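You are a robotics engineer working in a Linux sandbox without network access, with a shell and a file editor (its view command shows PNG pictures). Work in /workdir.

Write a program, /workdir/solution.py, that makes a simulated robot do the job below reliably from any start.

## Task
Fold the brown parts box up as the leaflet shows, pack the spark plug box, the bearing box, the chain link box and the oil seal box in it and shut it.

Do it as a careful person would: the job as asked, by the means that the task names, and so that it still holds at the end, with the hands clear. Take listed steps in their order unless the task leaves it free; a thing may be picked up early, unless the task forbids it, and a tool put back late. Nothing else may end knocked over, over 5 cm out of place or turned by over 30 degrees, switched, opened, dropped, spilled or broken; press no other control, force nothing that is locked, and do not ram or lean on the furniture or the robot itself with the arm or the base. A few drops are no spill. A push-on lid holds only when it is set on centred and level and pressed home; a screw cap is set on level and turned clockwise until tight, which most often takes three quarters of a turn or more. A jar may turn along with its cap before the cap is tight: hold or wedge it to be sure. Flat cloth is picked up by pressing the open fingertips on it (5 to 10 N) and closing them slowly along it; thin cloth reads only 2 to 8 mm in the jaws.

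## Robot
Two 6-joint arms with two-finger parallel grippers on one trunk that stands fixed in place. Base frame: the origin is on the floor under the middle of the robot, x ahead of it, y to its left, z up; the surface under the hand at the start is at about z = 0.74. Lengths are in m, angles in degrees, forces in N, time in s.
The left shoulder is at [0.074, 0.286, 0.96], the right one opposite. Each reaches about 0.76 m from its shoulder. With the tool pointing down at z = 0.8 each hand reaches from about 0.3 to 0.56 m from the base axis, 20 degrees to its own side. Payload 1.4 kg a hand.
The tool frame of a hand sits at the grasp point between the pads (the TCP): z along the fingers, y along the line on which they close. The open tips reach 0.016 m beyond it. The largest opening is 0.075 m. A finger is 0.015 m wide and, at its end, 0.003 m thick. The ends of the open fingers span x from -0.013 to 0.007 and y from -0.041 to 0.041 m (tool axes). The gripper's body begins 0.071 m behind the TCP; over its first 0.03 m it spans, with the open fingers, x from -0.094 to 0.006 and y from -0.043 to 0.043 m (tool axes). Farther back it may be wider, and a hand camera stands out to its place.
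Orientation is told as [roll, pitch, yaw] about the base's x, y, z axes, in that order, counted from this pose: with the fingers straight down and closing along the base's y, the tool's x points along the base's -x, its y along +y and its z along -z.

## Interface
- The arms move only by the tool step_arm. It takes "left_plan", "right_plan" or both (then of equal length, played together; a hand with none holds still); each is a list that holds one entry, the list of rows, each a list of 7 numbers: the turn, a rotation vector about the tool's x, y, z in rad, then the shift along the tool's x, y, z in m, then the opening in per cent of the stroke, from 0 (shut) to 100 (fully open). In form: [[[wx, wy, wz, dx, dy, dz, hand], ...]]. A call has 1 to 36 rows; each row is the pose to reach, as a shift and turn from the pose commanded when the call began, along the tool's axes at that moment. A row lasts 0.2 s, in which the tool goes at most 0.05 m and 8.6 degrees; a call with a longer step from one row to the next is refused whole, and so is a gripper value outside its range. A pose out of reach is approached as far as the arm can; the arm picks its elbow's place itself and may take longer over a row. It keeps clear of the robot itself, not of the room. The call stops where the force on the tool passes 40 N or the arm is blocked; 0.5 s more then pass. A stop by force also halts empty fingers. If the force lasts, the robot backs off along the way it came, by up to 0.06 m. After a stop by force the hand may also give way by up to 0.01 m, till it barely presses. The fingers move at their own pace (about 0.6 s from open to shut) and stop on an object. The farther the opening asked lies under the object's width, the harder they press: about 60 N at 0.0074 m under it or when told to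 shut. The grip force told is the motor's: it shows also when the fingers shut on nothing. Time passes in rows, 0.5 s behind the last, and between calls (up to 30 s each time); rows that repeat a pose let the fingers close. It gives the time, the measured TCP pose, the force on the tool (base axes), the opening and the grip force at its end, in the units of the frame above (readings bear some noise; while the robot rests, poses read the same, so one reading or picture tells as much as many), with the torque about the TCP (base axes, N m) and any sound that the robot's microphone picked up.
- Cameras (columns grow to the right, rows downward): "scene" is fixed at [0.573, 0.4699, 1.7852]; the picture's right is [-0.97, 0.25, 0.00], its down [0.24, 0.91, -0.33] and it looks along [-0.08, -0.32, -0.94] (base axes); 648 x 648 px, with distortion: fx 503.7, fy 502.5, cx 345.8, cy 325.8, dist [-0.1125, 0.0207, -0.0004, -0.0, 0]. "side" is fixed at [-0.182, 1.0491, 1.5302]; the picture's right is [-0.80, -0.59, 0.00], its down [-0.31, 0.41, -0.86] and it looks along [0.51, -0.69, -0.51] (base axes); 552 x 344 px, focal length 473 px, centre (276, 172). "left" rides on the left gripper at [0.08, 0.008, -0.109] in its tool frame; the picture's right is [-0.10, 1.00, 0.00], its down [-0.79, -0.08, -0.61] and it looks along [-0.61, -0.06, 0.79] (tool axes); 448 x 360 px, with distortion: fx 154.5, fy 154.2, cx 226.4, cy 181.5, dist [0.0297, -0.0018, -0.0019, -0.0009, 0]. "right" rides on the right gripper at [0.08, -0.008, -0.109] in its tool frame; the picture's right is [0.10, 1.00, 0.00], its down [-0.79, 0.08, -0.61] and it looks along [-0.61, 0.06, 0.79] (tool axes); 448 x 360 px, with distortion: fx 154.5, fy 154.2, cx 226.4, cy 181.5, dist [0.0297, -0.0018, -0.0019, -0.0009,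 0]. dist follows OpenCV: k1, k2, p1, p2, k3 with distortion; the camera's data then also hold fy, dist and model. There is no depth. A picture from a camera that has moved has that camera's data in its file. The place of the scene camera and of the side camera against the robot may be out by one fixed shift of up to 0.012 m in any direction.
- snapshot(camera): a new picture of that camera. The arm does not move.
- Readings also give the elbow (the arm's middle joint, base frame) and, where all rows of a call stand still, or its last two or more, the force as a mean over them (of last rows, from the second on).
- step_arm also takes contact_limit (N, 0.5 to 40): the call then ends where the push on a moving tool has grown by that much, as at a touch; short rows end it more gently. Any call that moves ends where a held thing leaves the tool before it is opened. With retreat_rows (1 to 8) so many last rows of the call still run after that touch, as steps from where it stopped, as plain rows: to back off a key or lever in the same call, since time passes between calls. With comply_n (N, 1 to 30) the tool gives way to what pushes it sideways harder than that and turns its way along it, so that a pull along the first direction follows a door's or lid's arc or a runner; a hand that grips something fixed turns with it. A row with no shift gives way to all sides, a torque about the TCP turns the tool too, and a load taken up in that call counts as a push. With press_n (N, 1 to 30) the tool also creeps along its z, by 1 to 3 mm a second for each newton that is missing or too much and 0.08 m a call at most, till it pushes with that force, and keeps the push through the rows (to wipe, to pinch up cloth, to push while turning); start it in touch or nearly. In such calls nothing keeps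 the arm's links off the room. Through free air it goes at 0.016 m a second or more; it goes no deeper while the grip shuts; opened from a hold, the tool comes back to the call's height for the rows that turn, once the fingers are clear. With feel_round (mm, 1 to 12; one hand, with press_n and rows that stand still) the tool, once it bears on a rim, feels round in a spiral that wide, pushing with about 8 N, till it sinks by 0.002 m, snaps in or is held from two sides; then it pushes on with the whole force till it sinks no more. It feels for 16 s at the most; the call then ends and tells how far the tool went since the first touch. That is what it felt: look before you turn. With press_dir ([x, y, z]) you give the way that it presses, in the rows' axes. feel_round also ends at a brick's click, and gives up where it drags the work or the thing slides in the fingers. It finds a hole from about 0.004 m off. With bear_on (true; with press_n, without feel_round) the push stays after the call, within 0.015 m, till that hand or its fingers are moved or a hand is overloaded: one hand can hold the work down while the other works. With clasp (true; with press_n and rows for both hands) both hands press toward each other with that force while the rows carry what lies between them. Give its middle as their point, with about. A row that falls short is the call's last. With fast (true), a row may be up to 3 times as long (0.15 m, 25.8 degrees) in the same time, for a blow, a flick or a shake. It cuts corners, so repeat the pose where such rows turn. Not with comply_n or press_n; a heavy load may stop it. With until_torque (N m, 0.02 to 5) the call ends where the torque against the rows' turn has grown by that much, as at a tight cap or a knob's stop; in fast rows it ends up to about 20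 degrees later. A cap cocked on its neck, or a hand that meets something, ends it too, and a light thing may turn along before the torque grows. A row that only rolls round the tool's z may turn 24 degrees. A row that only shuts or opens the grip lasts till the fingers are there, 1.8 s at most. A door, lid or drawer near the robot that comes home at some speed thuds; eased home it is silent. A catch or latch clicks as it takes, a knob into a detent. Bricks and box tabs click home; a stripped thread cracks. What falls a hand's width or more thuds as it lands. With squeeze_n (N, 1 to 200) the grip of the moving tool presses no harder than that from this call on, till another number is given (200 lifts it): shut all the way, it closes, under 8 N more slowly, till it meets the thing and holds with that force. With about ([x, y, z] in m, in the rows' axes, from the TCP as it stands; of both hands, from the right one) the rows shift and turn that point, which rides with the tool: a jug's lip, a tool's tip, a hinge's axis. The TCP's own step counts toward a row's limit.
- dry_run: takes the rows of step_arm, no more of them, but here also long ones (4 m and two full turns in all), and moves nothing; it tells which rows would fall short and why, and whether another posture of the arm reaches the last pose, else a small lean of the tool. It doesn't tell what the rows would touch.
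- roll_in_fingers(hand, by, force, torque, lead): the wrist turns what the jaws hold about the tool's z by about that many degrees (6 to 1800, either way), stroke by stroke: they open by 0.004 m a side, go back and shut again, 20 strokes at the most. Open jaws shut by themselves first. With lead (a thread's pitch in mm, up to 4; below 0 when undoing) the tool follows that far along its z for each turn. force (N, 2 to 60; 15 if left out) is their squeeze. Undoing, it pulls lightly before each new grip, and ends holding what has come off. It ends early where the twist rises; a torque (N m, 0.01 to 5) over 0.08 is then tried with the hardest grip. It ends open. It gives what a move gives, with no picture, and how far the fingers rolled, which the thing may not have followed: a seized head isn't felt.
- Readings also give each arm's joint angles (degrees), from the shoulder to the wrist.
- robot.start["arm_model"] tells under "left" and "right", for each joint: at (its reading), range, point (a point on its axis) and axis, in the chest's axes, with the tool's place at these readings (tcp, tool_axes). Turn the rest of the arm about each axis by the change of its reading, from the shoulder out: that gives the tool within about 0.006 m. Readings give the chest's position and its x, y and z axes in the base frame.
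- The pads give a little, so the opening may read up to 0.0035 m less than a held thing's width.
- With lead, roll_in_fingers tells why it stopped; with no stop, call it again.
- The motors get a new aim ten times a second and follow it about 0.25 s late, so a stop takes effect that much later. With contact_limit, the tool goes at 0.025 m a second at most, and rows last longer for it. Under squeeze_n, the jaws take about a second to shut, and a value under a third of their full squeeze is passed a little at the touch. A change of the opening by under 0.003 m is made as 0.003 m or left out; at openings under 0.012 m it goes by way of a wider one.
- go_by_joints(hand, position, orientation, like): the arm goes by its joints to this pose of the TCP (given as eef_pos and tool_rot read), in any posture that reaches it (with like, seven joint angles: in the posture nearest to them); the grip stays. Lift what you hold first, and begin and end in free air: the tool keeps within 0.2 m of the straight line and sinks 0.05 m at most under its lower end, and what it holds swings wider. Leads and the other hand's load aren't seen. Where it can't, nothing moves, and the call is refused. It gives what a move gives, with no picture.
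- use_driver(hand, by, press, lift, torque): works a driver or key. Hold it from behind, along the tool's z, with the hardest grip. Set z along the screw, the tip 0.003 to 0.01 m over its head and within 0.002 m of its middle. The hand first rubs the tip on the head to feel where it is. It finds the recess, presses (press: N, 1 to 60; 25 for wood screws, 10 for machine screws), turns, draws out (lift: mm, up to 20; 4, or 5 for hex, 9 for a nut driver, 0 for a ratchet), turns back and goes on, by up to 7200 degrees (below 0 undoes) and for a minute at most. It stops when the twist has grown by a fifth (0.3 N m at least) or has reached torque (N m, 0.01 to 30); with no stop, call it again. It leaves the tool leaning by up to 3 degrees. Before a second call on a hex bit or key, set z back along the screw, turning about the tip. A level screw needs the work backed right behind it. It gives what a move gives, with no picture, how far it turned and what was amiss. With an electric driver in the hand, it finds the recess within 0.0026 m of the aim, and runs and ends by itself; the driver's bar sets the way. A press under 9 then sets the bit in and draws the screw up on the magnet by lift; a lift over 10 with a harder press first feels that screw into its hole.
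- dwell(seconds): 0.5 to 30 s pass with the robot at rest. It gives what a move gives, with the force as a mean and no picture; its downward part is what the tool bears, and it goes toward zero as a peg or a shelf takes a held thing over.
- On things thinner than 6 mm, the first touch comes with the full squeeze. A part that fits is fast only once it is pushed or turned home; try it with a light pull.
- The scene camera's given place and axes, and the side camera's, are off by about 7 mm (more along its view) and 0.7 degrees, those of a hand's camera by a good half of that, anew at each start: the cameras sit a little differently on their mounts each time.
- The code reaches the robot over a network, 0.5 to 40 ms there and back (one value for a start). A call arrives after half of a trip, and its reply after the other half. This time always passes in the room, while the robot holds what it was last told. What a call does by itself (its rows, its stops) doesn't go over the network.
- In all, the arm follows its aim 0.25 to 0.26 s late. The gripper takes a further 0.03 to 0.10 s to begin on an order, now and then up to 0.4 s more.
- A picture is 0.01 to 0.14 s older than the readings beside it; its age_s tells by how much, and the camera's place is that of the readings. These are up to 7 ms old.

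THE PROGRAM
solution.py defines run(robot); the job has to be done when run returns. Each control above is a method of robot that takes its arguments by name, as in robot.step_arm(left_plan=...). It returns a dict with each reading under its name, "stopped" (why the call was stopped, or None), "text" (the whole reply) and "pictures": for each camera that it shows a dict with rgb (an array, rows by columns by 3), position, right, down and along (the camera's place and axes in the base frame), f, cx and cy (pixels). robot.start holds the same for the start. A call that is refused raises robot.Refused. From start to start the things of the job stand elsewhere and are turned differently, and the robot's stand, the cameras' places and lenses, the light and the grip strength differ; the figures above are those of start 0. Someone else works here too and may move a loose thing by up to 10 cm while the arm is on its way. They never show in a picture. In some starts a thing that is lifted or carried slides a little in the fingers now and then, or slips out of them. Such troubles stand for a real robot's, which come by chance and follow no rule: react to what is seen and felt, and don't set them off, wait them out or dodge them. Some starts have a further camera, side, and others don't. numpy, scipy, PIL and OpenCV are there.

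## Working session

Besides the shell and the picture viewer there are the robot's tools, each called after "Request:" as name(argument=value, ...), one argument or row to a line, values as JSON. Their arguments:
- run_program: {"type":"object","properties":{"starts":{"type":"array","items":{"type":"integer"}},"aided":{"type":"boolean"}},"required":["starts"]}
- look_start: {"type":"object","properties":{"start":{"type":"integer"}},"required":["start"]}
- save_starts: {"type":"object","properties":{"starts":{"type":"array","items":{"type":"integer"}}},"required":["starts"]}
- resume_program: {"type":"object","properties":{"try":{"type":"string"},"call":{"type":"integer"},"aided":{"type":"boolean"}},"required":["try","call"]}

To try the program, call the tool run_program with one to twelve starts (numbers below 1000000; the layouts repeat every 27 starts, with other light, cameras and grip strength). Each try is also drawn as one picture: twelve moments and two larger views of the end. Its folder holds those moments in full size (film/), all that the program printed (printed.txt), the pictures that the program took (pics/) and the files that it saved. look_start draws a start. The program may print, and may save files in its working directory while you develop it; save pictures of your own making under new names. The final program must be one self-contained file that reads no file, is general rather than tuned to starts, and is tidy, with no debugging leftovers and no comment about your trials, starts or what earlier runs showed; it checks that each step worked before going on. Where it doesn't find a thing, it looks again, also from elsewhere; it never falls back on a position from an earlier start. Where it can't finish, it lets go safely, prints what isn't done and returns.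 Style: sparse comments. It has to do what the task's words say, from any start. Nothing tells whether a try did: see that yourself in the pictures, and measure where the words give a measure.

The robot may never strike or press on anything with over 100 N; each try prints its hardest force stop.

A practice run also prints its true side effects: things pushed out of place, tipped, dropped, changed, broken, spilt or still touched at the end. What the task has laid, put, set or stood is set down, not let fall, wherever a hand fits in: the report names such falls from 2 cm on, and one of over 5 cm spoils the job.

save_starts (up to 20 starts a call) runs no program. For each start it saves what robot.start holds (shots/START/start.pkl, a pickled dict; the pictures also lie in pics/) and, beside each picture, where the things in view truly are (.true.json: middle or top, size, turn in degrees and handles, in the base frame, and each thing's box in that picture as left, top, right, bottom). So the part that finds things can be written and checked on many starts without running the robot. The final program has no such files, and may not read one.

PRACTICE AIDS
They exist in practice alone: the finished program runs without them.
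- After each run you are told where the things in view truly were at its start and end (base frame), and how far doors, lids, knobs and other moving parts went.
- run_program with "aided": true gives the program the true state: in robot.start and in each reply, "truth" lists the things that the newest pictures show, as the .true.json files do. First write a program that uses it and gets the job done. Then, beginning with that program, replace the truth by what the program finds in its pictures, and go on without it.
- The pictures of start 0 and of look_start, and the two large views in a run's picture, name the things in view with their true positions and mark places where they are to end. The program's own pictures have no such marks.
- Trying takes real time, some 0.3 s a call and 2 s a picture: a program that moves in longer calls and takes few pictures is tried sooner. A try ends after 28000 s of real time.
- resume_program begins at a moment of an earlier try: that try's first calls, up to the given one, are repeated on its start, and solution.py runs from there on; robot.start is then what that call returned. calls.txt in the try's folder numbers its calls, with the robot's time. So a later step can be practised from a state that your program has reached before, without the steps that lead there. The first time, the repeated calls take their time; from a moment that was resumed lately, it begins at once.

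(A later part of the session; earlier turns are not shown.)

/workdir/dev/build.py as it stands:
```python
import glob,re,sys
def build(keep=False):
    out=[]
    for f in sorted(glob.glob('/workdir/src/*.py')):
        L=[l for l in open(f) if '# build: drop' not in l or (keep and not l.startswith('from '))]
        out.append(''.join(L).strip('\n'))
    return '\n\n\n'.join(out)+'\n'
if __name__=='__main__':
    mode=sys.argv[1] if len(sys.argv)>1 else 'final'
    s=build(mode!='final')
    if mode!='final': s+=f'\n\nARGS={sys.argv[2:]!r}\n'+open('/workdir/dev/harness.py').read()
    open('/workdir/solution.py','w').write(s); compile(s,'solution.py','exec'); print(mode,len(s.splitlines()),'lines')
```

```bash
cd /workdir && python dev/build.py && grep -n "build: drop\|self.note\|spoil\| log(" solution.py; sed -n 1000,1400p solution.py
```

```text
final 1899 lines
1611:        self.note_packed()
1874:                return self.note_packed()
        picture.cast = self.casts.get(side, 0)
        for arm in self.arms.values():
            if arm is not own:
                picture.hide_spheres(arm.bulk(arm.q, arm.width))
        if own:
            for part in (finger_points(own.width, (-1,)), finger_points(own.width, (1,)), corners((-94, -60, -105), (6, 60, -68))):
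                picture.hide_hull(apply(own.now, part))
        else:
            picture.contents = [(top, cv2.dilate(likeness(picture, name), np.ones((5, 5)))) for name, top in self.packed.items()]
        return picture

    def now(self, *names):
        return {name: self.angles[name] for name in names}

    def look(self, *sides, expect=None):
        return self.locate([self.picture(side) for side in (None, *sides)], expect or {})

    def locate(self, pictures, *guesses, span=(120, 40)):
        """Finds the box anew; a guess holds likely angles of the hinges that have moved."""
        fits = []
        for guess in guesses:
            angles, unsure = {**self.angles, **guess}, list(guess)
            loose = [name for name, angle in angles.items() if angle and name not in self.fixed]
            own = [fit_box(pictures, self.B, angles, unsure, loose)]
            for shape in [own[0][2], angles][:1 + bool(guess)]:
                found, _ = find_card(pictures[0], self.B, shape, *span)
                if min(apart(found, fit[1]) for fit in own) > 7:
                    own.append(fit_box(pictures, found, angles, unsure, loose))
            fits += own
        merit, B, angles = max(fits, key=lambda fit: fit[0])
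        if merit < 12:
            raise Failed("the box isn't seen")
        self.B, self.angles = B, angles
        return pictures

    def survey(self, picture):
        """Finds the things round the box in a scene picture."""
        self.edge, self.rag = find_table_edge(picture), find_rag(picture)
        self.leaflet, _ = find_leaflet(picture)
        seen = picture.robot.copy()
        for name, T in fold(self.angles).items():
            picture.hide_hull(apply(self.B @ T, [(x, y, 0) for x, y in PANELS[name][3]]))
        self.board, _ = find_board(picture)
        picture.robot = seen
        found = {name: find_item(picture, name, self.floor) for name in ITEMS if name not in self.packed}
        self.items = {name: item for name, item in found.items() if item}

    def floor(self, x, y):
        point = vec(x, y, TABLE)
        if block_gap(self.board, (*BOARD, BOARD_THICK), point) < 0:
            return TABLE + BOARD_THICK
        return TABLE + THICK * (beyond(PANELS["bottom"][3], apply(inv(self.B), point)) < 0)

    def clearance(self, points):
        x, y, z = np.moveaxis(apply(inv(self.leaflet), points), -1, 0)
        gaps = [outside(z * sin(LEAFLET_LEAN) - x * cos(LEAFLET_LEAN), np.abs(y) - LEAFLET[1] / 2, z - LEAFLET[0]),
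                norm(points - self.rag[:3]) - self.rag[3], block_gap(self.board, (*BOARD, BOARD_THICK), points)]
        return np.min(gaps + [block_gap(T, size, points) for T, size in self.items.values() if T[2, 3] != TABLE + THICK], 0)

    def card_gap(self, spheres):
        return min(slab_gap(spheres, self.B @ T, PANELS[name][3], 0, THICK) for name, T in fold(self.angles).items())

    def room(self, spheres):
        return min(super().room(spheres), (self.clearance(spheres[:, :3]) - spheres[:, 3]).min(), self.card_gap(spheres))

    def free(self, side, way):
        q, miss, _ = self.arms[side].solve(way.point, way.R)
        return miss < 3 and self.room(self.arms[side].bulk(q, STROKE)) > 20

    def sight(self, side):
        """The hand camera's picture of the blank with its true pose fitted, if the blank shows well in it."""
        picture = self.picture(side)
        picture.shift_by(self.B @ inv(find_card(picture, self.B, self.angles, 60, 12)[0]))
        picture.slack = (8, 40)
        align([picture], self.B, self.angles, reaches=(14, 9, 5, 3, 2))
        clear = Edges(picture, frames_of(self.B, self.angles)).find(2)
        return picture if len(clear) > 80 and clear.mean() > 0.42 else None

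    def fit_arms(self, sights, seen):
        """Fits the joints' offsets and the blank's place to sights (side, joint angles, camera pose in the box frame)."""
        def misses(u):
            self.B, rows = flat_pose(*u[:3]), [(u[:3] - place_of(seen)) / (20, 20, 2)]
            for s, own in zip(BOTH, u[3:].reshape(2, 9)):
                self.arms[s].offset, self.arms[s].shift = own[:6], own[6:]
                rows.append(own / np.repeat((3, 12), (6, 3)))
            for s, q, camera in sights:
                arm = self.arms[s]
                E = inv(pose(None, arm.shift) @ arm.fk(q + arm.offset) @ arm.mount) @ self.B @ camera
                E = arm.mount @ E @ inv(arm.mount)
                rows += [1.2 * rotvec(E[:3, :3]), 0.7 * (apply(E, TIP) - TIP)]
            return np.concatenate(rows)

        u = np.r_[self.B[:2, 3], yaw_of(seen) + wrap(yaw_of(self.B) - yaw_of(seen)),
                  *[np.r_[self.arms[s].offset, self.arms[s].shift] for s in BOTH]]
        misses(least_squares(misses, u, loss="soft_l1", f_scale=1.5, max_nfev=12).x)

    def fit_scene(self, picture, B):
        """Fits the scene camera's pose to the flat blank, which truly lies at B."""
        picture.believed, picture.slack = camera_pose(picture.data), (0.7, 15)
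        picture.shift_by(B @ inv(self.B))
        align([picture], B, self.angles, reaches=(8, 5, 3, 2, 2))
        self.scene, self.B = picture.T, B
        self.casts[None] = picture.cast = colour_cast(picture, B)
        self.survey(picture)

    def calibrate(self, views):
        """Measures how the hands and the scene camera truly lie, by looking at the flat blank."""
        self.park(*BOTH)
        self.look()
        seen, sights = self.B, []
        before = [(arm, arm.offset, arm.shift) for arm in self.arms.values()]
        for s in BOTH:
            arm, shots = self.arms[s], []
            for x, y, z, *posture in views:
                middle = np.minimum(self.B[:3, 3], (470, 170 - s * 60, TABLE))
                way = Way(np.minimum(middle + AHEAD @ (s * x, y, z), (635, 999, 999)), AHEAD @ hand(s, *posture), opening=STROKE)
                if not self.free(s, way):
                    continue
                self.travel(s, way)
                picture = self.sight(s)
                if picture:
                    shots.append((picture.data, arm.width))
                    self.casts[s] = colour_cast(picture, self.B)
                    sights.append((s, arm.q, inv(self.B) @ picture.T))
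                    if len(shots) in (1, 3, 6):
                        arm.mount = fit_mount(arm.told_mount, shots)
                    self.fit_arms(sights, seen)
            self.park(s)
        fitted, self.B = self.B, seen
        picture, = self.look()
        if apart(self.B, seen) > 4 or min(sum(sight[0] == s for sight in sights) for s in BOTH) < (len(views) + 1) // 2:
            for arm, offset, shift in before:
                arm.offset, arm.shift = offset, shift
            raise Failed("the blank wasn't seen well, or has moved")
        self.fit_scene(picture, fitted)


# The left hand leads, because the board with the small boxes is in the right one's way.
LEAD, HELP = LEFT, RIGHT
TCP = vec(0, 0, 0)
FLEX = 4
TOOL = np.vstack([FINGER, HAND, (-43, 0, -205, 50)])


def probes(sides, *postures):
    """Postures (x toward the hand's own side, y, z, its lean, how much the lean matters) of these hands in the box frame."""
    return [(s, (s * x, y, z), hand(s, *lean), weight) for s in sides for x, y, z, lean, weight in postures]


ON_LID, ON_WING = (0, 198, 3, (28, 22), 0.5), (91, 205, 18, (-5, 20), 0.3)
WORK = {
    "side": [*probes(BOTH, (160, 0, 3, (8,), 3), (158, 0, 10, (28, 6), 1)),
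             *probes([HELP], (60, 0, 3, (32, 10), 1)), *probes([LEAD], (10, 0, 3, (22, 10), 1))],
    "front ear": probes(BOTH, (110, -120, 20, (32, 15, -10), 0.5), (35, 45, 3, (18, 10), 1)),
    "front": [*probes([LEAD], (55, -195, 20, (16, 16, 90), 1), (55, -40, 20, (16, 3, 90), 3), (55, -68, 10, (16, -14, 90), 1),
                      (96, 0, 15, (0, -3), 1)),
              *probes([HELP], (39, 22, 3, (23, 3, 30), 3), (122, 0, 35, (28, 6), 1))],
    "back ear": probes(BOTH, (110, 125, 20, (32,), 0.5), (55, 80, 33, (8,), 1), (35, -30, 3, (18, 10), 1)),
    "back": [*probes([LEAD], (96, 0, 15, (0, 40), 1), (96, 35, 65, (0, -10), 1), (148, 205, 4, (48, 12), 0.3), (156, 200, 55, (48, 12), 0.3)),
             *probes([HELP], (35, -35, 3, (22, 15, 45), 1))],
    "pack": probes([RIGHT], (-55, 22, 10, (20, 0, 90), 3), (-35, -32, 10, (20, 0, 90), 3)),
    "wing": [*probes(BOTH, (160, 205, 20, (42, 20), 0.5), (124, 205, 4, (42, 20), 0.5), ON_LID), *probes([LEAD], ON_WING)],
    "flap": [*probes([LEAD], (58, 299, 4, (55, 22), 0.7), (110, 299, 20, (55, 22), 0.2)), *probes([HELP], ON_LID, ON_WING)],
    "shut": [*probes([LEAD], (120, 208, 20, (55, 15), 0.5), (25, 38, 78, (38,), 1)),
             *probes([HELP], (97, -45, 52, (55, 10), 1), (0, -100, 80, (35, 20, 90), 1), ON_WING)],
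}


class Mover(Bench):
    """Finds a place where the hands can do a piece of work on the box, and slides the box there."""

    def card_spheres(self, margin):
        points = carry(frames_of(np.eye(4), self.angles), RIM_PANEL, RIM)[::4]
        return np.c_[points, np.full(len(points), margin)]

    def crowding(self, places, spheres, hands=False):
        """For each place (x, y, yaw), how badly these spheres of the box frame would lack room."""
        x, y, yaw = np.array(places, float).T[..., None]
        a, b, z, r = spheres.T
        points = np.dstack(np.broadcast_arrays(x + a * cos(yaw) - b * sin(yaw), y + a * sin(yaw) + b * cos(yaw), z + TABLE))
        body = np.maximum(points[..., 0] - 175, points[..., 2] - 890) if hands else np.inf
        return (r - np.minimum(self.clearance(points), body)).max(1).clip(0)

    def strain(self, place, work, starts):
        """How far the arms would fall short of a work's postures, or lack room in them, with the box at this place."""
        B, total = flat_pose(*place), 0
        for i, (side, point, R, weight) in enumerate(WORK[work]):
            arm = self.arms[side]
            starts[work, i], miss, lean = arm.solve(apply(B, point), B[:3, :3] @ R, TIP, starts.get((work, i)))
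            spheres = arm.bulk(starts[work, i])[2 * len(FINGER):]
            lack = (spheres[:, 3] + 18 - self.clearance(spheres[:, :3])).max().clip(0)
            total += miss ** 2 + weight * (lean / 3) ** 2 + lack ** 2 / 8
        return total

    def better_place(self, works, slack):
        """The best place for the first work, with some regard to the later ones, unless the present one is nearly as good."""
        shares, card, starts = {**dict.fromkeys(works, 0.15), works[0]: 1}, self.card_spheres(14), {}
        tools = {work: np.vstack([np.c_[(TOOL[:, :3] - TIP) @ R.T + point, TOOL[:, 3] + 6] for _, point, R, _ in WORK[work]]) for work in works}

        def costs(places, allowed=0):
            x, y, yaw = places.T
            lacks = [(1, self.crowding(places, card)), (1, self.edge + 62 - x)]
            lacks += [(share, self.crowding(places, tools[work], True)) for work, share in shares.items()]
            if "pack" in shares:
                # The raised lid must not hang over the small boxes.
                lacks.append((shares["pack"], self.crowding(places, card * (1, 1, 0, 0) + (0, 0, 42, 32))))
            oddness = (wrap(yaw + 90) / 10) ** 2 + (y / 100) ** 2 + ((x - 390) / 80) ** 2
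            return oddness + sum(share * (lack - allowed).clip(0) ** 2 / 4 for share, lack in lacks)

        def cost(place, limit=np.inf, allowed=0):
            total = costs(place[None], allowed)[0]
            for work, share in shares.items():
                total += share * self.strain(place, work, starts) if total < limit else 0
            return total

        needed, least = cost(place_of(self.B), allowed=7) - slack, np.inf
        if needed <= 0:
            return None
        starts.clear()
        for yaw, x in itertools.product((-90, -80, -100, -70, -110), range(280, 520, 20)):
            places = np.array([(x, y, yaw) for y in range(-40, 300, 8)], float)
            place = places[costs(places).argmin()]
            if (total := cost(place, least)) < least:
                least, best = total, place
        for size in (16, 16, 16, 8, 8, 4):
            for step in itertools.product((0, -size, size), (0, -size, size), (0, -size / 4, size / 4)):
                if (total := cost(best + step, least)) < least - 0.3:
                    least, best = total, best + step
        return best if least < needed else None

    def track_to(self, place):
        """Places through which the box slides to the given one, clear of what lies round it."""
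        start = vec(*self.B[:2, 3], place[2] - wrap(place[2] - yaw_of(self.B)))
        line = np.linspace(start, place, int(max(norm((place - start) * (1, 1, 3.5)) / 25, 3)) + 1)
        grid = np.array(list(itertools.product(np.arange(-120, 121, 10.0), repeat=2)))
        card, hops = self.card_spheres(45), norm(grid[:, None] - grid) ** 2
        cost, came = np.where(norm(grid) == 0, 0, np.inf), []
        for x, y, yaw in line[1:]:
            places = np.c_[grid + (x, y), np.full(len(grid), yaw)]
            came.append((cost + hops).argmin(1))
            lack = self.crowding(places, card)
            cost = (cost + hops).min(1) + lack ** 2 + 30 * (lack - 31).clip(0) ** 2 + 5 * (self.edge + 50 - places[:, 0]).clip(0) ** 2
        k = norm(grid).argmin()
        for point, source in zip(line[:0:-1], came[::-1]):
            point[:2] += grid[k]
            k = source[k]
        return line

    def drag(self, track):
        """Slides the flat blank along the first part of a track, under a fingertip of each hand."""
        track = track[np.abs(track[:, 2] - track[0, 2]) <= 50]
        across, spots = rot(Z, -track[:, 2].mean()) @ Y, {}
        for s in BOTH:
            spots[s] = THICK * Z + min((-s * r * across for r in (120, 110, 85)),
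                                       key=lambda p: max(-8, min(beyond(panel[3], p) for panel in PANELS.values())))

        def at(s, place, up=0, on=0, **options):
            point = apply(flat_pose(*place), spots[s])
            return Way(point + up * Z + on, AHEAD @ hand(s, 15, between(point[0], (230, 335), (-25, 10))), **options)

        for s in BOTH:
            self.travel(s, at(s, track[0], 60, opening=0))
        self.stay(*BOTH)
        self.move({s: [at(s, track[0], 10), at(s, track[0], speed=40), at(s, track[0], push=-10 * Z)] for s in BOTH})
        pull = dict.fromkeys(BOTH, 8)
        for s in BOTH:
            spots[s][2] = self.here(s)[2]
        for a, b in zip(track, track[1:]):
            ahead = {s: unit(at(s, b).point - at(s, a).point) for s in BOTH}
            ways = {s: at(s, b, on=FLEX * ahead[s], push=pull[s] * ahead[s] - 8 * Z, speed=100) for s in BOTH}
            self.move({s: [ways[s]] for s in BOTH})
            pull = {s: np.clip(pull[s] + 0.7 * self.arms[s].lacking(ways[s], ahead[s]), 2, 16) for s in BOTH}
        self.move({s: [at(s, b, push=-8 * Z), at(s, b), at(s, b, 70)] for s in BOTH})
        self.B = flat_pose(*track[-1])
        self.look(*BOTH)

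    def stay(self, *sides, expect=None):
        """Looks once more before the hands come down."""
        before = self.B
        self.look(*sides, expect=expect)
        if apart(before, self.B) > 20:
            raise Failed("the box has moved")

    def pinch(self, side, way, what):
        self.go(side, *[way] * 5, squeeze_n=45)
        if not 0.8 < self.arms[side].width < 7:
            raise Failed(f"the {what} isn't in the fingers")

    def let_go(self, side, *ways):
        self.go(side, *map(self.arms[side].relaxed, (None, 30)), *ways, squeeze_n=200)

    def take_wall(self, R):
        """Grips a side wall from above, and gives the point that is held."""
        grip = vec(LEAD * 96.5, -35 if self.angles["lid"] > 15 else 0, 39 if self.packed else 31.5)
        self.park(HELP)
        self.travel(LEAD, self.way(grip + 65 * Z, R, TCP, 32))
        self.stay(LEAD)
        wall = turn_about(*hinge(("side", LEAD)), self.angles["side", LEAD] - 90)
        self.go(LEAD, *[self.way(apply(wall, grip + up * Z), wall[:3, :3] @ R, TCP, speed=100) for up in (40, 0)])
        self.pinch(LEAD, self.way(grip, R, TCP, 0), "side wall")
        return grip

    def leave_wall(self, grip, R):
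        self.let_go(LEAD, *[self.way(grip + up * Z, R, TCP) for up in (0, 70)])

    def shift(self, track):
        nearest = min(apply(flat_pose(*place), (LEAD * 96.5, 0, 0))[0] for place in track)
        R, ways = hand(LEAD, 0, between(nearest, (215, 290), (-25, 8))), []
        grip = self.take_wall(R)
        for place in track[1:]:
            self.B = flat_pose(*place)
            ways.append(self.way(grip, R, TCP, speed=100))
        self.go(LEAD, *ways)
        self.leave_wall(grip, R)
        self.look(LEAD, expect=self.now("back") if self.angles["lid"] > 15 else None)

    def place(self, *works, slack=10):
        for _ in range(9):
            goal, before = self.better_place(works, slack + 15 * self.attempt), self.B
            if goal is None:
                return
            if self.angles["side", LEAD] > 60:
                self.shift(self.track_to(goal))
            else:
                self.drag(self.track_to(goal))
            slack += 2 if apart(before, self.B) > 6 else 10
        raise Failed("the box won't go to its place")


def touch(angles, name, x, y, R, tip=TIP, opening=0):
    """Where the tip is when the fingers touch a panel's outer face at (x, y), and the way they push."""
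    T = fold(angles)[name]
    point = apply(T, (x, y, 0))
    fingers = apply(inv(T), (finger_points(opening) - tip) @ R.T + point)
    return point - T[:3, 2] * fingers[beyond(PANELS[name][3], fingers) < 0.5, 2].max(initial=0), T[:3, 2]


class Folder(Mover):
    """Puts the walls up. Each crease is bent well past its angle, because the card springs back."""

    def pushing(self, angles, name, x, y, R, force, gap=0, speed=70, lowest=3):
        point, normal = touch({**self.angles, **angles}, name, x, y, R)
        point -= gap * normal
        return self.way((*point[:2], max(point[2], lowest)), R, opening=0, push=force * normal, speed=speed)

    def hold(self, side, spot, lean, force, inward=0):
        """One hand holds the box down while the other, already near its work, looks at it."""
        point, R = vec(side * spot[0], spot[1], THICK), hand(side, *lean)
        self.travel(side, self.way(point - 70 * R[:, 2], R, opening=0))
        self.stay(-side)
        self.go(side, self.way(point + 10 * Z, R), self.way(point, R, speed=40), self.way(point, R, push=-0.6 * force * Z))
        down = np.clip(1.6 * force - self.arms[side].force[2], 0.6 * force, 1.3 * force)
        self.go(side, *[self.way(point, R, push=(-side * k * inward, 0, -down)) for k in (0, 1)])
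        self.look(-side)

    def steer(self, side, *legs):
        """Moves along legs of ways, each shifted to make up for how far the tip had strayed."""
        shift = np.zeros(3)
        for ways in legs:
            self.go(side, *[Way(way.point + shift, way.R, way.tip, way.opening, way.push, way.speed) for way in ways])
            shift += 0.7 * (ways[-1].point - self.arms[side].tip(ways[-1].tip))
            shift *= min(1, 14 / norm(shift))

    def back_off(self, side, by=85):
        T = self.arms[side].jacobian(self.arms[side].goal)[0]
        self.go(side, *[Way(apply(T, TIP) - d * T[:3, 2], T[:3, :3]) for d in (0, by)])

    def start_side(self, s):
        """Pries a flat side up by pushing hard on its edge, so that friction lifts it; tells whether the finger held."""
        R, u, root = hand(s, 8), s * X, vec(s * 96.5, 0, 0)
        tip = TIP + (0, 15 * np.sign(R[:, 1] @ u), 0)

        def at(reach, up, push=(0, 0, 0), speed=150):
            return self.way(root + reach * u + up * Z, R, tip, 30, push, speed)

        self.go(s, at(61, 20), at(60, 6, speed=50), at(60, 0, -7 * Z, 25), at(51.5, 0, -7 * u - 4 * Z, 20), at(51.5, 0, -3 * u - 12 * Z))
        z = self.here(s, tip)[2]
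        self.go(s, at(51.5, z, -26 * u - 14 * Z))
        root += u * np.clip((self.here(s, tip) - root) @ u - 51.5, -9, 0)
        ways = [at(51.5, z, -26 * u - 10 * Z)]
        for a in range(0, 41, 5):
            push = -26 * min(1, 1.3 - a / 70) * (u * cos(a / 2) + Z * sin(a / 2)) + min(2.5, a / 5) * (Z * cos(a) - u * sin(a))
            ways.append(at(51.5 * cos(a), z + 51.5 * sin(a), push, 20))
        self.go(s, *ways)
        x, _, z = self.here(s, tip) - root
        self.go(s, at(s * x, z), at(s * x + 4, z + 2), at(70, 28))
        return s * x > 25

    def fold_side(self, name):
        s, R = name[1], hand(name[1], 28, 6)
        self.place("side", "front ear", "front")
        self.travel(s, self.way((s * 170, 0, 70), hand(s, 8), opening=30))
        self.hold(-s, *(((60, 0), (32, 10)) if self.angles["side", -s] < 30 else ((10, 0), (22, 10))), 32, 8)
        for _ in range(3):
            if self.angles[name] < 9:
                held = self.start_side(s)
                self.look(*BOTH, expect={name: 15 if held else 0})
        if self.angles[name] < 9:
            raise Failed("the side won't come off the table")
        first = max(20, int(self.angles[name]))
        self.go(s, self.way((s * 160, 0, 22), R, opening=0), self.way((s * 156, 0, 8), R),
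```

```bash
cd /workdir && sed -n 1400,1900p solution.py
```

```text
        self.go(s, self.way((s * 160, 0, 22), R, opening=0), self.way((s * 156, 0, 8), R),
                *[self.pushing({name: a}, name, s * 138, 0, R, 4, speed=50) for a in (*range(first, 178, 10), 178)])
        self.wait(1.5)
        self.go(s, *[self.pushing({name: a}, name, s * 140, 0, R, 0) for a in (120, 100, 80, 65)], self.way((s * 140, 0, 80), R))
        self.back_off(-s)
        self.look(s, expect={name: 86, ("front ear", s): -35, ("back ear", s): -35})

    def fold_ear(self, name):
        s, front = name[1], name[0] == "front ear"

        def at(a, force=1.2, speed=70):
            marks = (0, 45, 90, 150)
            R = hand(s, between(a, marks, (32, 20, 8, 3)))
            if front:
                R = hand(s, between(a, marks, (32, 25, 12, 5)), between(a, (0, 45, 110, 150), (15, 28, 28, 15)),
                         between(a, (0, 60, 120), (-10, -30, 0)))
            y = between(a, (30, 90), (120, 113))
            return self.pushing({name: a}, name, s * between(a, (30, 90), (113, 128)), -y if front else y, R, force, speed=speed)

        self.place(*(("front ear", "front") if front else ("back ear", "back", "pack")))
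        first = min(self.angles[name], 75) - 15
        self.travel(s, at(first, 0).backed(70))
        self.hold(-s, (35, 45 if front else -30), (18, 10), 16)
        self.steer(s, [at(first, 0, 120), *map(at, np.arange(first + 15, 110, 15))], *[[at(a)] for a in (115, 130, 145, 160, 160)])
        self.wait(3)
        ways = [at(a, 0, 100) for a in range(145, 60, -15)]
        self.go(s, *ways, ways[-1].moved(60 * Z))
        self.back_off(-s)
        self.look(s, expect={name: 88})

    def tip_over(self, name):
        """Tips the box on the hinge of a flat wall, so that the table gives the crease its first bend."""
        sense, angle, R = (-1, 60, hand(LEAD, 0, -3)) if name == "front" else (1, 50, hand(LEAD, 0, 40))

        def at(a, down):
            T = turn_about(-sense * X, sense * 71.6 * Y, a)
            return self.way(apply(T, grip), T[:3, :3] @ R, TCP, push=-down * Z)

        for least in (14, 11, 8):
            grip = self.take_wall(R)
            self.go(LEAD, *[at(a, 3) for a in np.linspace(0, angle, 8)[1:]])
            self.wait(2)
            self.go(LEAD, *[at(a, 1) for a in np.linspace(angle, 0, 8)[1:]])
            self.leave_wall(grip, R)
            self.look(LEAD, expect={name: 16})
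            if self.angles[name] > least:
                return
        raise Failed(f"the {name} wall stays flat")

    def press_in(self, part, spot, lean, angle):
        """Pushes the two sides, or the two wings, toward each other."""
        def at(s, a, force=0):
            return self.pushing({(part, s): a}, (part, s), s * spot[0], spot[1], hand(s, *lean), force)

        for s in BOTH:
            self.travel(s, at(s, 62).moved(55 * Z))
        self.stay(*BOTH)
        self.move({s: [at(s, 62), at(s, 85, 1), *[at(s, angle, 3)] * 4, at(s, 66), at(s, 66).moved(55 * Z)] for s in BOTH})

    def roll_front(self):
        """Stands the front wall up, rolls it over the ears and pinches its tabs home."""
        s, x, R = LEAD, LEAD * 55, hand(LEAD, 16, 3, 90)

        def fingertip(opening, which=1):
            return TIP + (0, which * np.sign(R[1, 1]) * (opening / 2 + 0.7), 0)

        def edge(a, force=3, off=0, up=0):
            R, down = hand(s, 16, between(a, (40, 90), (16, 3)), 90), between(a, (15, 90), (12, 18))
            point = on_card({**self.angles, "front": a}, "inner", x, -184) + down * R[:, 2] + (0, -off - 1.5 - 0.12 * down, up)
            return self.way(point, R, opening=0, push=force * vec(0, 1, cos(a)), speed=70)

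        def over(a, force):
            top, opening = between(a, (0, 40, 90), (0, 26, 72)), min(60, 10 + a)
            point, normal = touch({"front": 88, "top": top, "inner": a - top}, "inner", x, -167.4, R, fingertip(opening), opening)
            return self.way(point, R, fingertip(opening), opening, force * normal, 60)

        def astride(a, force=3, off=0, back=42, opening=STROKE):
            point = on_card({"front": a}, "front", x, -113, off)
            return self.way(point, hand(s, 16, back, 90), fingertip(opening, -1), opening, force * vec(0, sin(a), cos(a)), 70)

        def down(a):
            along, normal = vec(0, sin(a), cos(a)), vec(0, cos(a), -sin(a))
            point = (x, -65, 53) + 44 * along - 1.5 * normal
            opening = np.clip(point[1] + 79, 12, 60)
            return self.way(point, R, fingertip(opening), opening, 4 * normal + 3 * along, 50)

        self.place("front")
        if self.angles["front"] < 8:
            self.tip_over("front")
        # With the sides upright, the ears lie level under the front wall's top.
        self.press_in("side", (138, 0), (28, 6), 96)
        self.angles.update({("side", side): 88.0 for side in BOTH})
        bent, first = self.angles["inner"] > 25, self.angles["front"]
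        self.travel(s, astride(first, 0, 10).backed(60) if bent else edge(first, 0, 12, 55))
        self.hold(HELP, (39, 22), (23, 3, 30), 28)
        if bent:
            self.go(s, astride(first, 0, 10).backed(35), astride(first, 0, 10), *map(astride, np.linspace(first, 90, 5)),
                    astride(90, back=25, opening=58), astride(90, back=8, opening=48))
        else:
            self.go(s, edge(first, 0, 12, 30), edge(first, 0, 12), *map(edge, np.linspace(first, 90, 9)))
            self.angles["front"] = 52.0
            self.go(s, *[over(a, 3) for a in (30, 45, 60, 60)])
            self.go(s, *[over(a, 4) for a in (75, 88, 88)], down(90))
        self.angles["inner"] = 52.0
        for leg in ((105,), (120, 135), (150, 160), (170, 180)):
            self.go(s, *map(down, leg))
        for rock in (0, -8, -13, -17, 0, 8, -8, -15, -20):
            self.go(s, *[self.way((x, -68.5, 10), rot(X, rock) @ R, opening=0)] * 4)
            if self.clicks > 1:
                break
        self.go(s, *[self.way((x, -68.5, 10), R, opening=opening) for opening in (0, 0, 0, 30, 30)], self.way((x, -68, 95), R))
        self.back_off(HELP)
        if self.clicks < 2:
            raise Failed("the front wall's tabs haven't clicked home")

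    def seat_front(self):
        s, R, top = LEAD, hand(LEAD, 8, -6), vec(LEAD * 20, -66.5, 55)
        self.fixed = {"front", "inner", *itertools.product(("side", "front ear"), BOTH)}
        self.angles.update(dict.fromkeys(self.fixed, 90.0))
        self.park(HELP)
        self.travel(s, self.way(top + 45 * Z, R, opening=0))
        self.stay(s)
        self.go(s, self.way(top + 6 * Z, R), self.way(top, R, speed=40), *[self.way(top, R, push=-16 * Z)] * 2)
        self.back_off(s, 50)
        self.seated = True

    def raise_back(self):
        s, R = LEAD, hand(LEAD, 48, 12)

        def at(a, force, lid=0, gap=0):
            return self.pushing({"back": a, "lid": lid}, ("wing", s), s * 116, 200, R, force, gap, 100, 11)

        self.place("back", "pack")
        if self.angles["back"] < 8:
            self.tip_over("back")
        outward = s * self.B[:3, 0]
        self.travel(s, at(self.angles["back"], 0, gap=6).moved(40 * outward + 50 * Z))
        self.hold(HELP, (35, -35), (22, 15, 45), 18)
        first = self.angles["back"]
        under = at(first, 0, gap=6)
        self.go(s, under.moved(32 * outward), under, *[at(a, 2.5) for a in np.linspace(first, 90, 9)], at(90, 2.5, 8))
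        self.look(s, expect={"back": 88, "lid": 6})
        raised = self.angles["back"] > 70
        ways = [at(a, 0) for a in (80, 65, 50, 35)]
        self.go(s, *ways, ways[-1].moved(45 * outward))
        self.back_off(HELP)
        self.angles["lid"] = 0.0
        self.look(s, expect={"back": 35})
        self.raised = raised


SLOTS = {"bearing box": (-50, 22), "spark plug box": (-33, -32), "chain link box": (10, 41), "oil seal box": (49, -19)}
LID_STATES = [{"back": 88, "lid": 93, "flap": 86}] + [{"back": back, "lid": lid, "flap": 62} for back, lid in ((48, 40), (35, 8), (12, 38))]


def top_face(T, size, share=1):
    return apply(T, [(x, y, size[2]) for x, y in rectangle(*share * size[:2])])


class Packer(Folder):
    def grasp_for(self, T, size):
        """The tool's axes in an item's frame that the arm reaches best, both there and in the box."""
        arm, options = self.arms[RIGHT], []
        for turn in range(0, 360, 90 if size[1] - size[0] < 1 else 180):
            for lean in (20, 10, 0):
                R = rot(Z, turn - 90) @ hand(RIGHT, lean, 0, 90)
                q, miss, off = arm.solve(apply(T, 5 * Z), T[:3, :3] @ R)
                lack = max(0, 8 - self.card_gap(arm.bulk(q, size[0] + 24)[2 * len(FINGER):]))
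                options.append((3 * miss + off + lack + abs(lean - 18) * 0.15, R, lean))
        return min(options, key=lambda option: option[0])[1:]

    def pack(self, name):
        s, arm = RIGHT, self.arms[RIGHT]
        self.place("pack")
        self.park(LEFT)
        if name not in self.items:
            raise Failed(f"the {name} isn't seen")
        for _ in range(4):
            T, size = self.items[name]
            R, lean = self.grasp_for(T, size)
            self.travel(s, Way(apply(T, 65 * Z), T[:3, :3] @ R, opening=min(STROKE, size[0] + 24)))
            self.items[name] = find_item(self.picture(s), name, self.floor, T[:3, 3])
            if not self.items[name]:
                del self.items[name]
                raise Failed(f"the {name} isn't where it was")
            if norm(self.items[name][0][:3, 3] - T[:3, 3]) < 15:
                break
        T, size = self.items.pop(name)
        self.laid.discard(name)
        R, lean = self.grasp_for(T, size)
        self.source = grip = Way(apply(T, 5 * Z), T[:3, :3] @ R, speed=60)
        self.travel(s, grip.moved(60 * Z))
        self.go(s, grip.moved(30 * Z), grip)
        grip.opening = 0
        self.go(s, *[grip] * 6, squeeze_n=12)
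        if abs(arm.width - size[0] + 1) > 5:
            raise Failed(f"the {name} isn't in the fingers")

        def slot(up=0):
            return self.way((*SLOTS[name], THICK + 5 + up), hand(s, lean, 0, 90))

        arm.load = size[1] / 2 + 5
        self.go(s, grip.moved(90 * Z))
        self.travel(s, slot(95))
        self.stay(s)
        if abs(arm.width - size[0] + 1) > 5:
            arm.load = 0
            raise Failed(f"the {name} has left the fingers")
        self.set_down(slot())
        self.laid.add(name)
        self.items[name] = find_item(self.picture(s), name, self.floor, slot().point)
        self.note_packed()

    def set_down(self, way):
        arm = self.arms[RIGHT]

        def at(up, **options):
            return Way(way.point + up * Z, way.R, **options)

        self.go(RIGHT, at(85), at(17), at(0, speed=40), at(0, push=-3 * Z))
        arm.load = 0
        self.go(RIGHT, *[at(0, opening=arm.width + 9)] * 3, at(80, speed=100))
        self.go(RIGHT, at(80, opening=STROKE), squeeze_n=200)

    def note_packed(self):
        """Counts the items as packed that were set down clear of where the wings and the flap come in."""
        for name, item in list(self.items.items()):
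            if item and (name in self.laid or self.attempt > 1):
                x, y, _ = apply(inv(self.B), top_face(*item)).T
                if np.abs(x).max() < 87 and -54 < y.min() and y.max() < 68:
                    self.packed[name] = apply(inv(self.B), top_face(*item, 0.4))
            if not item or name in self.packed:
                del self.items[name]

    def follow(self, side, at, legs, force, most):
        """Pushes along legs of angles, each time as much harder as the tip had lagged behind."""
        for leg in legs:
            self.go(side, *[at(a, force) for a in leg])
            way = at(leg[-1], 1)
            force = np.clip(force + 0.8 * self.arms[side].lacking(way, way.push), 0.1, most)

    def lift_onto(self, side, way):
        """Where the lid lies too low for a finger to get under it, the other hand lifts it by its wing meanwhile."""
        s = -side

        def at(a, opening, up=0, inward=0):
            T = fold({**self.angles, "back": a})
            point, R = apply(T["wing", s], (s * 124, 200, MID)), T["lid"][:3, :3]
            return self.way(point + R @ (-s * inward, 0, up), R @ hand(s, -5, 20), TCP, opening, speed=100)

        if on_card(self.angles, "lid", 0, 205)[2] > 45 or self.angles["wing", s] < 70:
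            return
        self.travel(s, at(self.angles["back"], 32, 55))
        self.stay(s)
        first = self.angles["back"]
        self.go(s, at(first, 32, 35), at(first, 32))
        self.pinch(s, at(first, 0), "wing")
        self.go(s, *[at(a, 0) for a in np.linspace(first, 24, 4)])
        self.go(side, way)
        self.angles["back"] = last = max(first, 13)
        self.go(s, at(last, 0))
        # In leaving, the outer finger leans the wing inward again, or it would land on the side wall.
        self.let_go(s, *[at(last, 30, *by) for by in ((0, 0), (3, 27), (3, 27), (60, 27))])

    def crease(self, name):
        """One hand presses the lid flat while the other bends the flap or a wing over."""
        flap = name == "flap"
        s = LEAD if flap else name[1]

        def at(a, force):
            x, y, R = 124, 205, hand(s, between(a, (30, 120), (42, 25)), 20)
            if flap:
                x, y = 58, between(a, (20, 70), ((295, 288, 301)[self.attempt % 3], 294))
                R = hand(s, between(a, (30, 90), (55, 45)), between(a, (0, 60), (22, 12)))
            return self.pushing({"back": 0, "lid": 0, name: a}, name, s * x, y, R, force, lowest=4)

        def press(a, up=0, push=(0, 0, 0)):
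            return self.way(on_card({"back": a}, "lid", 0, 195, -THICK - up), hand(-s, 28, 22), opening=0, push=push, speed=80)

        self.place(*(("flap", "shut") if flap else ("wing", "flap", "shut")), slack=6)
        outward = s * self.B[:3, 0]
        self.travel(s, at(0, 0).moved((54 if flap else 38) * outward + 20 * Z))
        self.lift_onto(s, at(0, 0))
        self.travel(-s, press(self.angles["back"], 45))
        self.stay(-s, expect=self.now("back"))
        first = self.angles["back"]
        self.go(s, at(0, 0))
        self.go(-s, press(first, 10), *map(press, np.linspace(first, 0, 5)), press(0, push=-15 * Z))
        if flap:
            self.follow(s, at, [(20, 35), (45, 60)], 6, 11)
            self.go(-s, press(0, push=(0, 6, -15)))
            self.follow(s, at, [(70, 80, 90), (100,), (112,), (120,) * 6], 8, 11)
        else:
            self.follow(s, at, [(40, 50, 60), (70, 85, 100), (115, 130, 145), (160, 170, 176)], 5, 14)
            self.go(s, *[at(176, 14)] * 2)
        ways = [at(a, 0) for a in (range(100, 50, -15) if flap else range(161, 80, -15))]
        self.go(s, *ways, ways[-1].moved(40 * outward + 30 * Z))
        self.go(-s, press(0), press(0, 70))
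        self.look(s, expect={name: 60 if flap else 95, "back": 3})

    def ajar(self):
        return 180 - self.angles["back"] - self.angles["lid"]

    def on_lid(self, ajar, force, along=0, reach=45, gap=0, speed=60):
        way = self.pushing({"back": 87, "lid": 93 - ajar}, "lid", LEAD * 25, 122.7 + reach, hand(LEAD, 38), force, gap, speed)
        way.push = way.push + along * self.B[:3, 1]
        return way

    def check_wings(self):
        self.look(*BOTH, expect={"back": 90, "lid": 60})
        if not 15 < self.ajar() < 43:
            raise Failed("the wings haven't gone in")

    def bring_over(self):
        """Swings the lid over until its wings are in, while the other hand holds the box down by a wall."""
        s, wall, Rw = LEAD, vec(HELP * 83, -45, 49), hand(HELP, 55, 10)

        def at(a, force, gap=0):
            R, back = hand(s, between(a, (90, 152, 175), (55, 38, 15)), between(a, (10, 80), (15, 0))), min(a - bent, 90)
            # A lid that has been bent before would curl up if it were pushed near its end.
            y = between(a, (35, 80, 135, 152), (180, 180, 180, 213) if bent > 15 else (208, 240, 240, 213))
            return self.pushing({"back": back, "lid": a - back}, "lid", s * between(a, (60, 90), (78, 15 - bent / 2)), y, R, force, gap, 80)

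        self.place("shut", slack=4 + 15 * self.attempt)
        if self.attempt:
            self.press_in("wing", (126, 200), (56, 15), 125)
            self.look(*BOTH, expect=self.now("back", "lid"))
        bent, outward = max(0, self.angles["lid"]), s * self.B[:3, 0]
        behind = at(max(180 - self.ajar(), 13), 0, 4 + bent / 4)
        self.travel(s, behind.moved(45 * outward + 5 * Z))
        self.lift_onto(s, behind)
        self.travel(HELP, self.way(wall + (HELP * 10, 0, 30), Rw, opening=0))
        self.stay(HELP, expect=self.now("back"))
        first = 180 - self.ajar()
        self.go(HELP, self.way(wall + 5 * Z, Rw, speed=60), self.way(wall, Rw, push=-26 * Z))
        self.go(s, at(first, 0, 4 + bent / 4), *[at(a, between(a, (80, 100), (1.5, 2))) for a in np.arange(first, 135, 10)])
        self.follow(s, at, [(138, 145), (152,)], 2.5, 8)
        self.check_wings()
        self.go(s, *[self.on_lid(30, 150 / r, 80 / r, r) for r in (75, 60, 45)], self.on_lid(30, 3.5))
        self.go(HELP, *[self.way(wall + by, Rw) for by in (0, (HELP * 18, -3, 12), (HELP * 50, -15, 23))])
        self.check_wings()

    def tuck(self, inside):
        """Carries the flap's edge in over the front wall with a finger, and lowers the lid onto it."""
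        R, ajar = hand(HELP, 35, 20, 90), self.ajar()

        def edge(a, force=0, off=0):
            _, y, z = on_card({"back": 87, "lid": 93 - ajar, "flap": a}, "flap", 0, 301)
            return self.way((0, min(y - off, inside), max(z - 6, 62)), R, push=(0, force, -0.2 * force), speed=60)

        def holding(z, force):
            return self.way((0, inside, z), R, push=force * Y, speed=40)

        bends = np.linspace(np.clip(self.angles["flap"], 40, 65), ajar + 78, 5)
        self.travel(HELP, edge(bends[0], off=24))
        self.move({LEAD: [self.on_lid(30, 3.5 + 0.6 * k, -0.4 * k) for k in range(5)], HELP: [edge(a, 1.2 * k) for k, a in enumerate(bends)]})
        force = 4.5
        for ajar, press, z in ((28, 6, 66), (25, 8, 61)):
            self.move({LEAD: [self.on_lid(ajar, press, -2, speed=20)], HELP: [holding(z, force)]})
            force = np.clip(force + 0.8 * self.arms[HELP].lacking(holding(z, 0), self.B[:3, 1]), 2, 10)
        self.move({LEAD: [self.on_lid(a, press, -2, speed=20) for a, press in ((25, 8), (19, 14), (13, 17))],
                   HELP: [holding(z, force) for z in (61, 59, 58)]})
        self.move({LEAD: [self.on_lid(13, 12)] * 3, HELP: [self.way(p, R) for p in ((0, inside - 4, 62), (0, -95, 70), (HELP * 10, -105, 105))]})
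        self.locate([self.picture(s) for s in (None, *BOTH)],
                    *[{"back": 88, "lid": lid, "flap": flap} for lid, flap in ((81, 95), (71, 95), (82, 50))])

    def shut(self):
        self.creased = True
        if self.ajar() > 20:
            self.bring_over()
            for inside in (-51, -48, -45):
                self.tuck(inside)
                if self.ajar() < 16 and self.angles["flap"] > 72:
                    break
                self.go(LEAD, self.on_lid(30, 3.5))
                self.angles["flap"] = 56.0
                self.check_wings()
            else:
                raise Failed("the flap hasn't gone in")
        else:
            self.travel(LEAD, self.on_lid(self.ajar(), 0, gap=40))
            self.stay(LEAD)
        self.follow(LEAD, lambda a, force: self.on_lid(a, force, speed=30), [(7,), (2,), (2, 2)], 9, 22)
        self.go(LEAD, self.on_lid(0, 0), self.on_lid(0, 0, gap=15), *[self.on_lid(0, 0, reach=115, gap=gap) for gap in (30, 0)],
                *[self.on_lid(0, 6 + 3 * self.attempt, reach=115)] * 4)
        self.back_off(LEAD, 70)
        self.park(*BOTH)
        self.inspect(*LID_STATES)
        if self.ajar() > 6:
            raise Failed("the lid has sprung up")


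SIDE_NAMES = {LEFT: "left", RIGHT: "right"}
LOOKOUTS = [(55, 0, 150, 8), (135, -20, 140, 15), (150, -50, 170, 10)]


class Job(Packer):
    sighted = calibrated = seated = raised = creased = False

    def __init__(self, robot):
        super().__init__(robot)
        self.tries = Counter()

    def first_sight(self):
        self.park(*BOTH)
        picture = self.picture()
        self.find_blank(picture)
        self.fit_scene(picture, self.B)
        self.calibrate(VIEWS[:3])
        self.sighted = True

    def prepare(self):
        self.place("side", "front ear", "front", slack=6)
        self.calibrate(VIEWS)
        self.calibrated = True

    def steps(self):
        """Each step of the job: its name, whether it is done, how it may leave the hinges if it fails, and how it is done."""
        def bend(what, name, least, action, *also):
            side = "" if name in SWING else SIDE_NAMES[name[1]] + " "
            return f"fold the {side}{what}", self.creased or self.angles[name] > least, [self.now(*also, name)], action, name

        return [("find the blank", self.sighted, [{}], self.first_sight),
                ("lay the blank ready", self.calibrated, [{}], self.prepare),
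                *[bend("side", ("side", s), 72, self.fold_side) for s in (LEAD, HELP)],
                *[bend("front ear", ("front ear", s), 74, self.fold_ear) for s in BOTH],
                ("lock the front wall", self.clicks > 1, [self.now("front", "inner"), {"front": 52, "inner": 52}], self.roll_front),
                ("press the front wall home", self.seated, [{}], self.seat_front),
                *[bend("back ear", ("back ear", s), 74, self.fold_ear) for s in BOTH],
                ("raise the back wall", self.raised, [self.now("back")], self.raise_back),
                *[(f"pack the {name}", name in self.packed, [{}], self.pack, name) for name in SLOTS],
                *[bend("wing", ("wing", s), 82, self.crease, "back") for s in (LEAD, HELP)],
                bend("flap", "flap", 60 - 4 * self.tries["fold the flap"], self.crease, "back"),
                ("shut the lid", self.ajar() <= 6, LID_STATES, self.shut)]

    def inspect(self, *guesses):
        """Looks at the box with the arms out of the way, and then with each hand from above or aside."""
        picture = self.picture()
        picture.showing = sum(bool(find_item(picture, name, self.floor)) for name in self.packed)
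        pictures = self.locate([picture], *guesses, span=(170, 60))
        for s in BOTH if self.sighted else ():
            ways = [self.way((s * x, y, z), hand(s, out, 5, 80), opening=STROKE) for x, y, z, out in LOOKOUTS]
            for way in [way for way in ways if self.free(s, way)][:1]:
                self.travel(s, way)
                pictures.append(self.picture(s))
                self.park(s)
        return self.locate(pictures, self.now(*guesses[0]), *guesses)

    def withdraw(self, side):
        """Puts back what the hand carries, lets go and draws back."""
        arm = self.arms[side]
        if arm.load:
            self.travel(side, self.source.moved(90 * Z))
            self.set_down(self.source)
        arm.load = 0
        if arm.tip()[2] < TABLE + 160:
            way = arm.relaxed(arm.width + 14 if arm.width > arm.opening + 1.5 else None)
            self.go(side, way, way, way.backed(45), way.backed(45).moved(45 * Z))
        self.go(side, arm.relaxed(), squeeze_n=200)

    def clear_hands(self):
        with suppress(Failed):
            self.move({s: [arm.relaxed()] for s, arm in self.arms.items()})
        for action, side in itertools.product((self.withdraw, self.park), (RIGHT, LEFT)):
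            with suppress(Failed):
                action(side)

    def recover(self, guesses):
        for _ in range(3):
            self.clear_hands()
            with suppress(Failed):
                for s in BOTH:
                    self.jump(s, self.arms[s].goal)
                self.survey(self.inspect(*guesses)[0])
                return self.note_packed()

    def work(self):
        """Does the first step that isn't done until all are; gives the names of those left undone."""
        while True:
            left = [step for step in self.steps() if not step[1]]
            if self.ajar() <= 6:
                return []
            if self.tries[left[0][0]] == 5:
                return [step[0] for step in left]
            name, _, guesses, action, *arguments = left[0]
            self.attempt = self.tries[name]
            self.tries[name] += 1
            try:
                action(*arguments)
            except Failed as trouble:
                print(f"{name}: {trouble}")
                self.recover(guesses)


def run(robot):
    job = Job(robot)
    undone = job.work()
    job.clear_hands()
    if undone:
        print("Not done:", "; ".join(undone))
```

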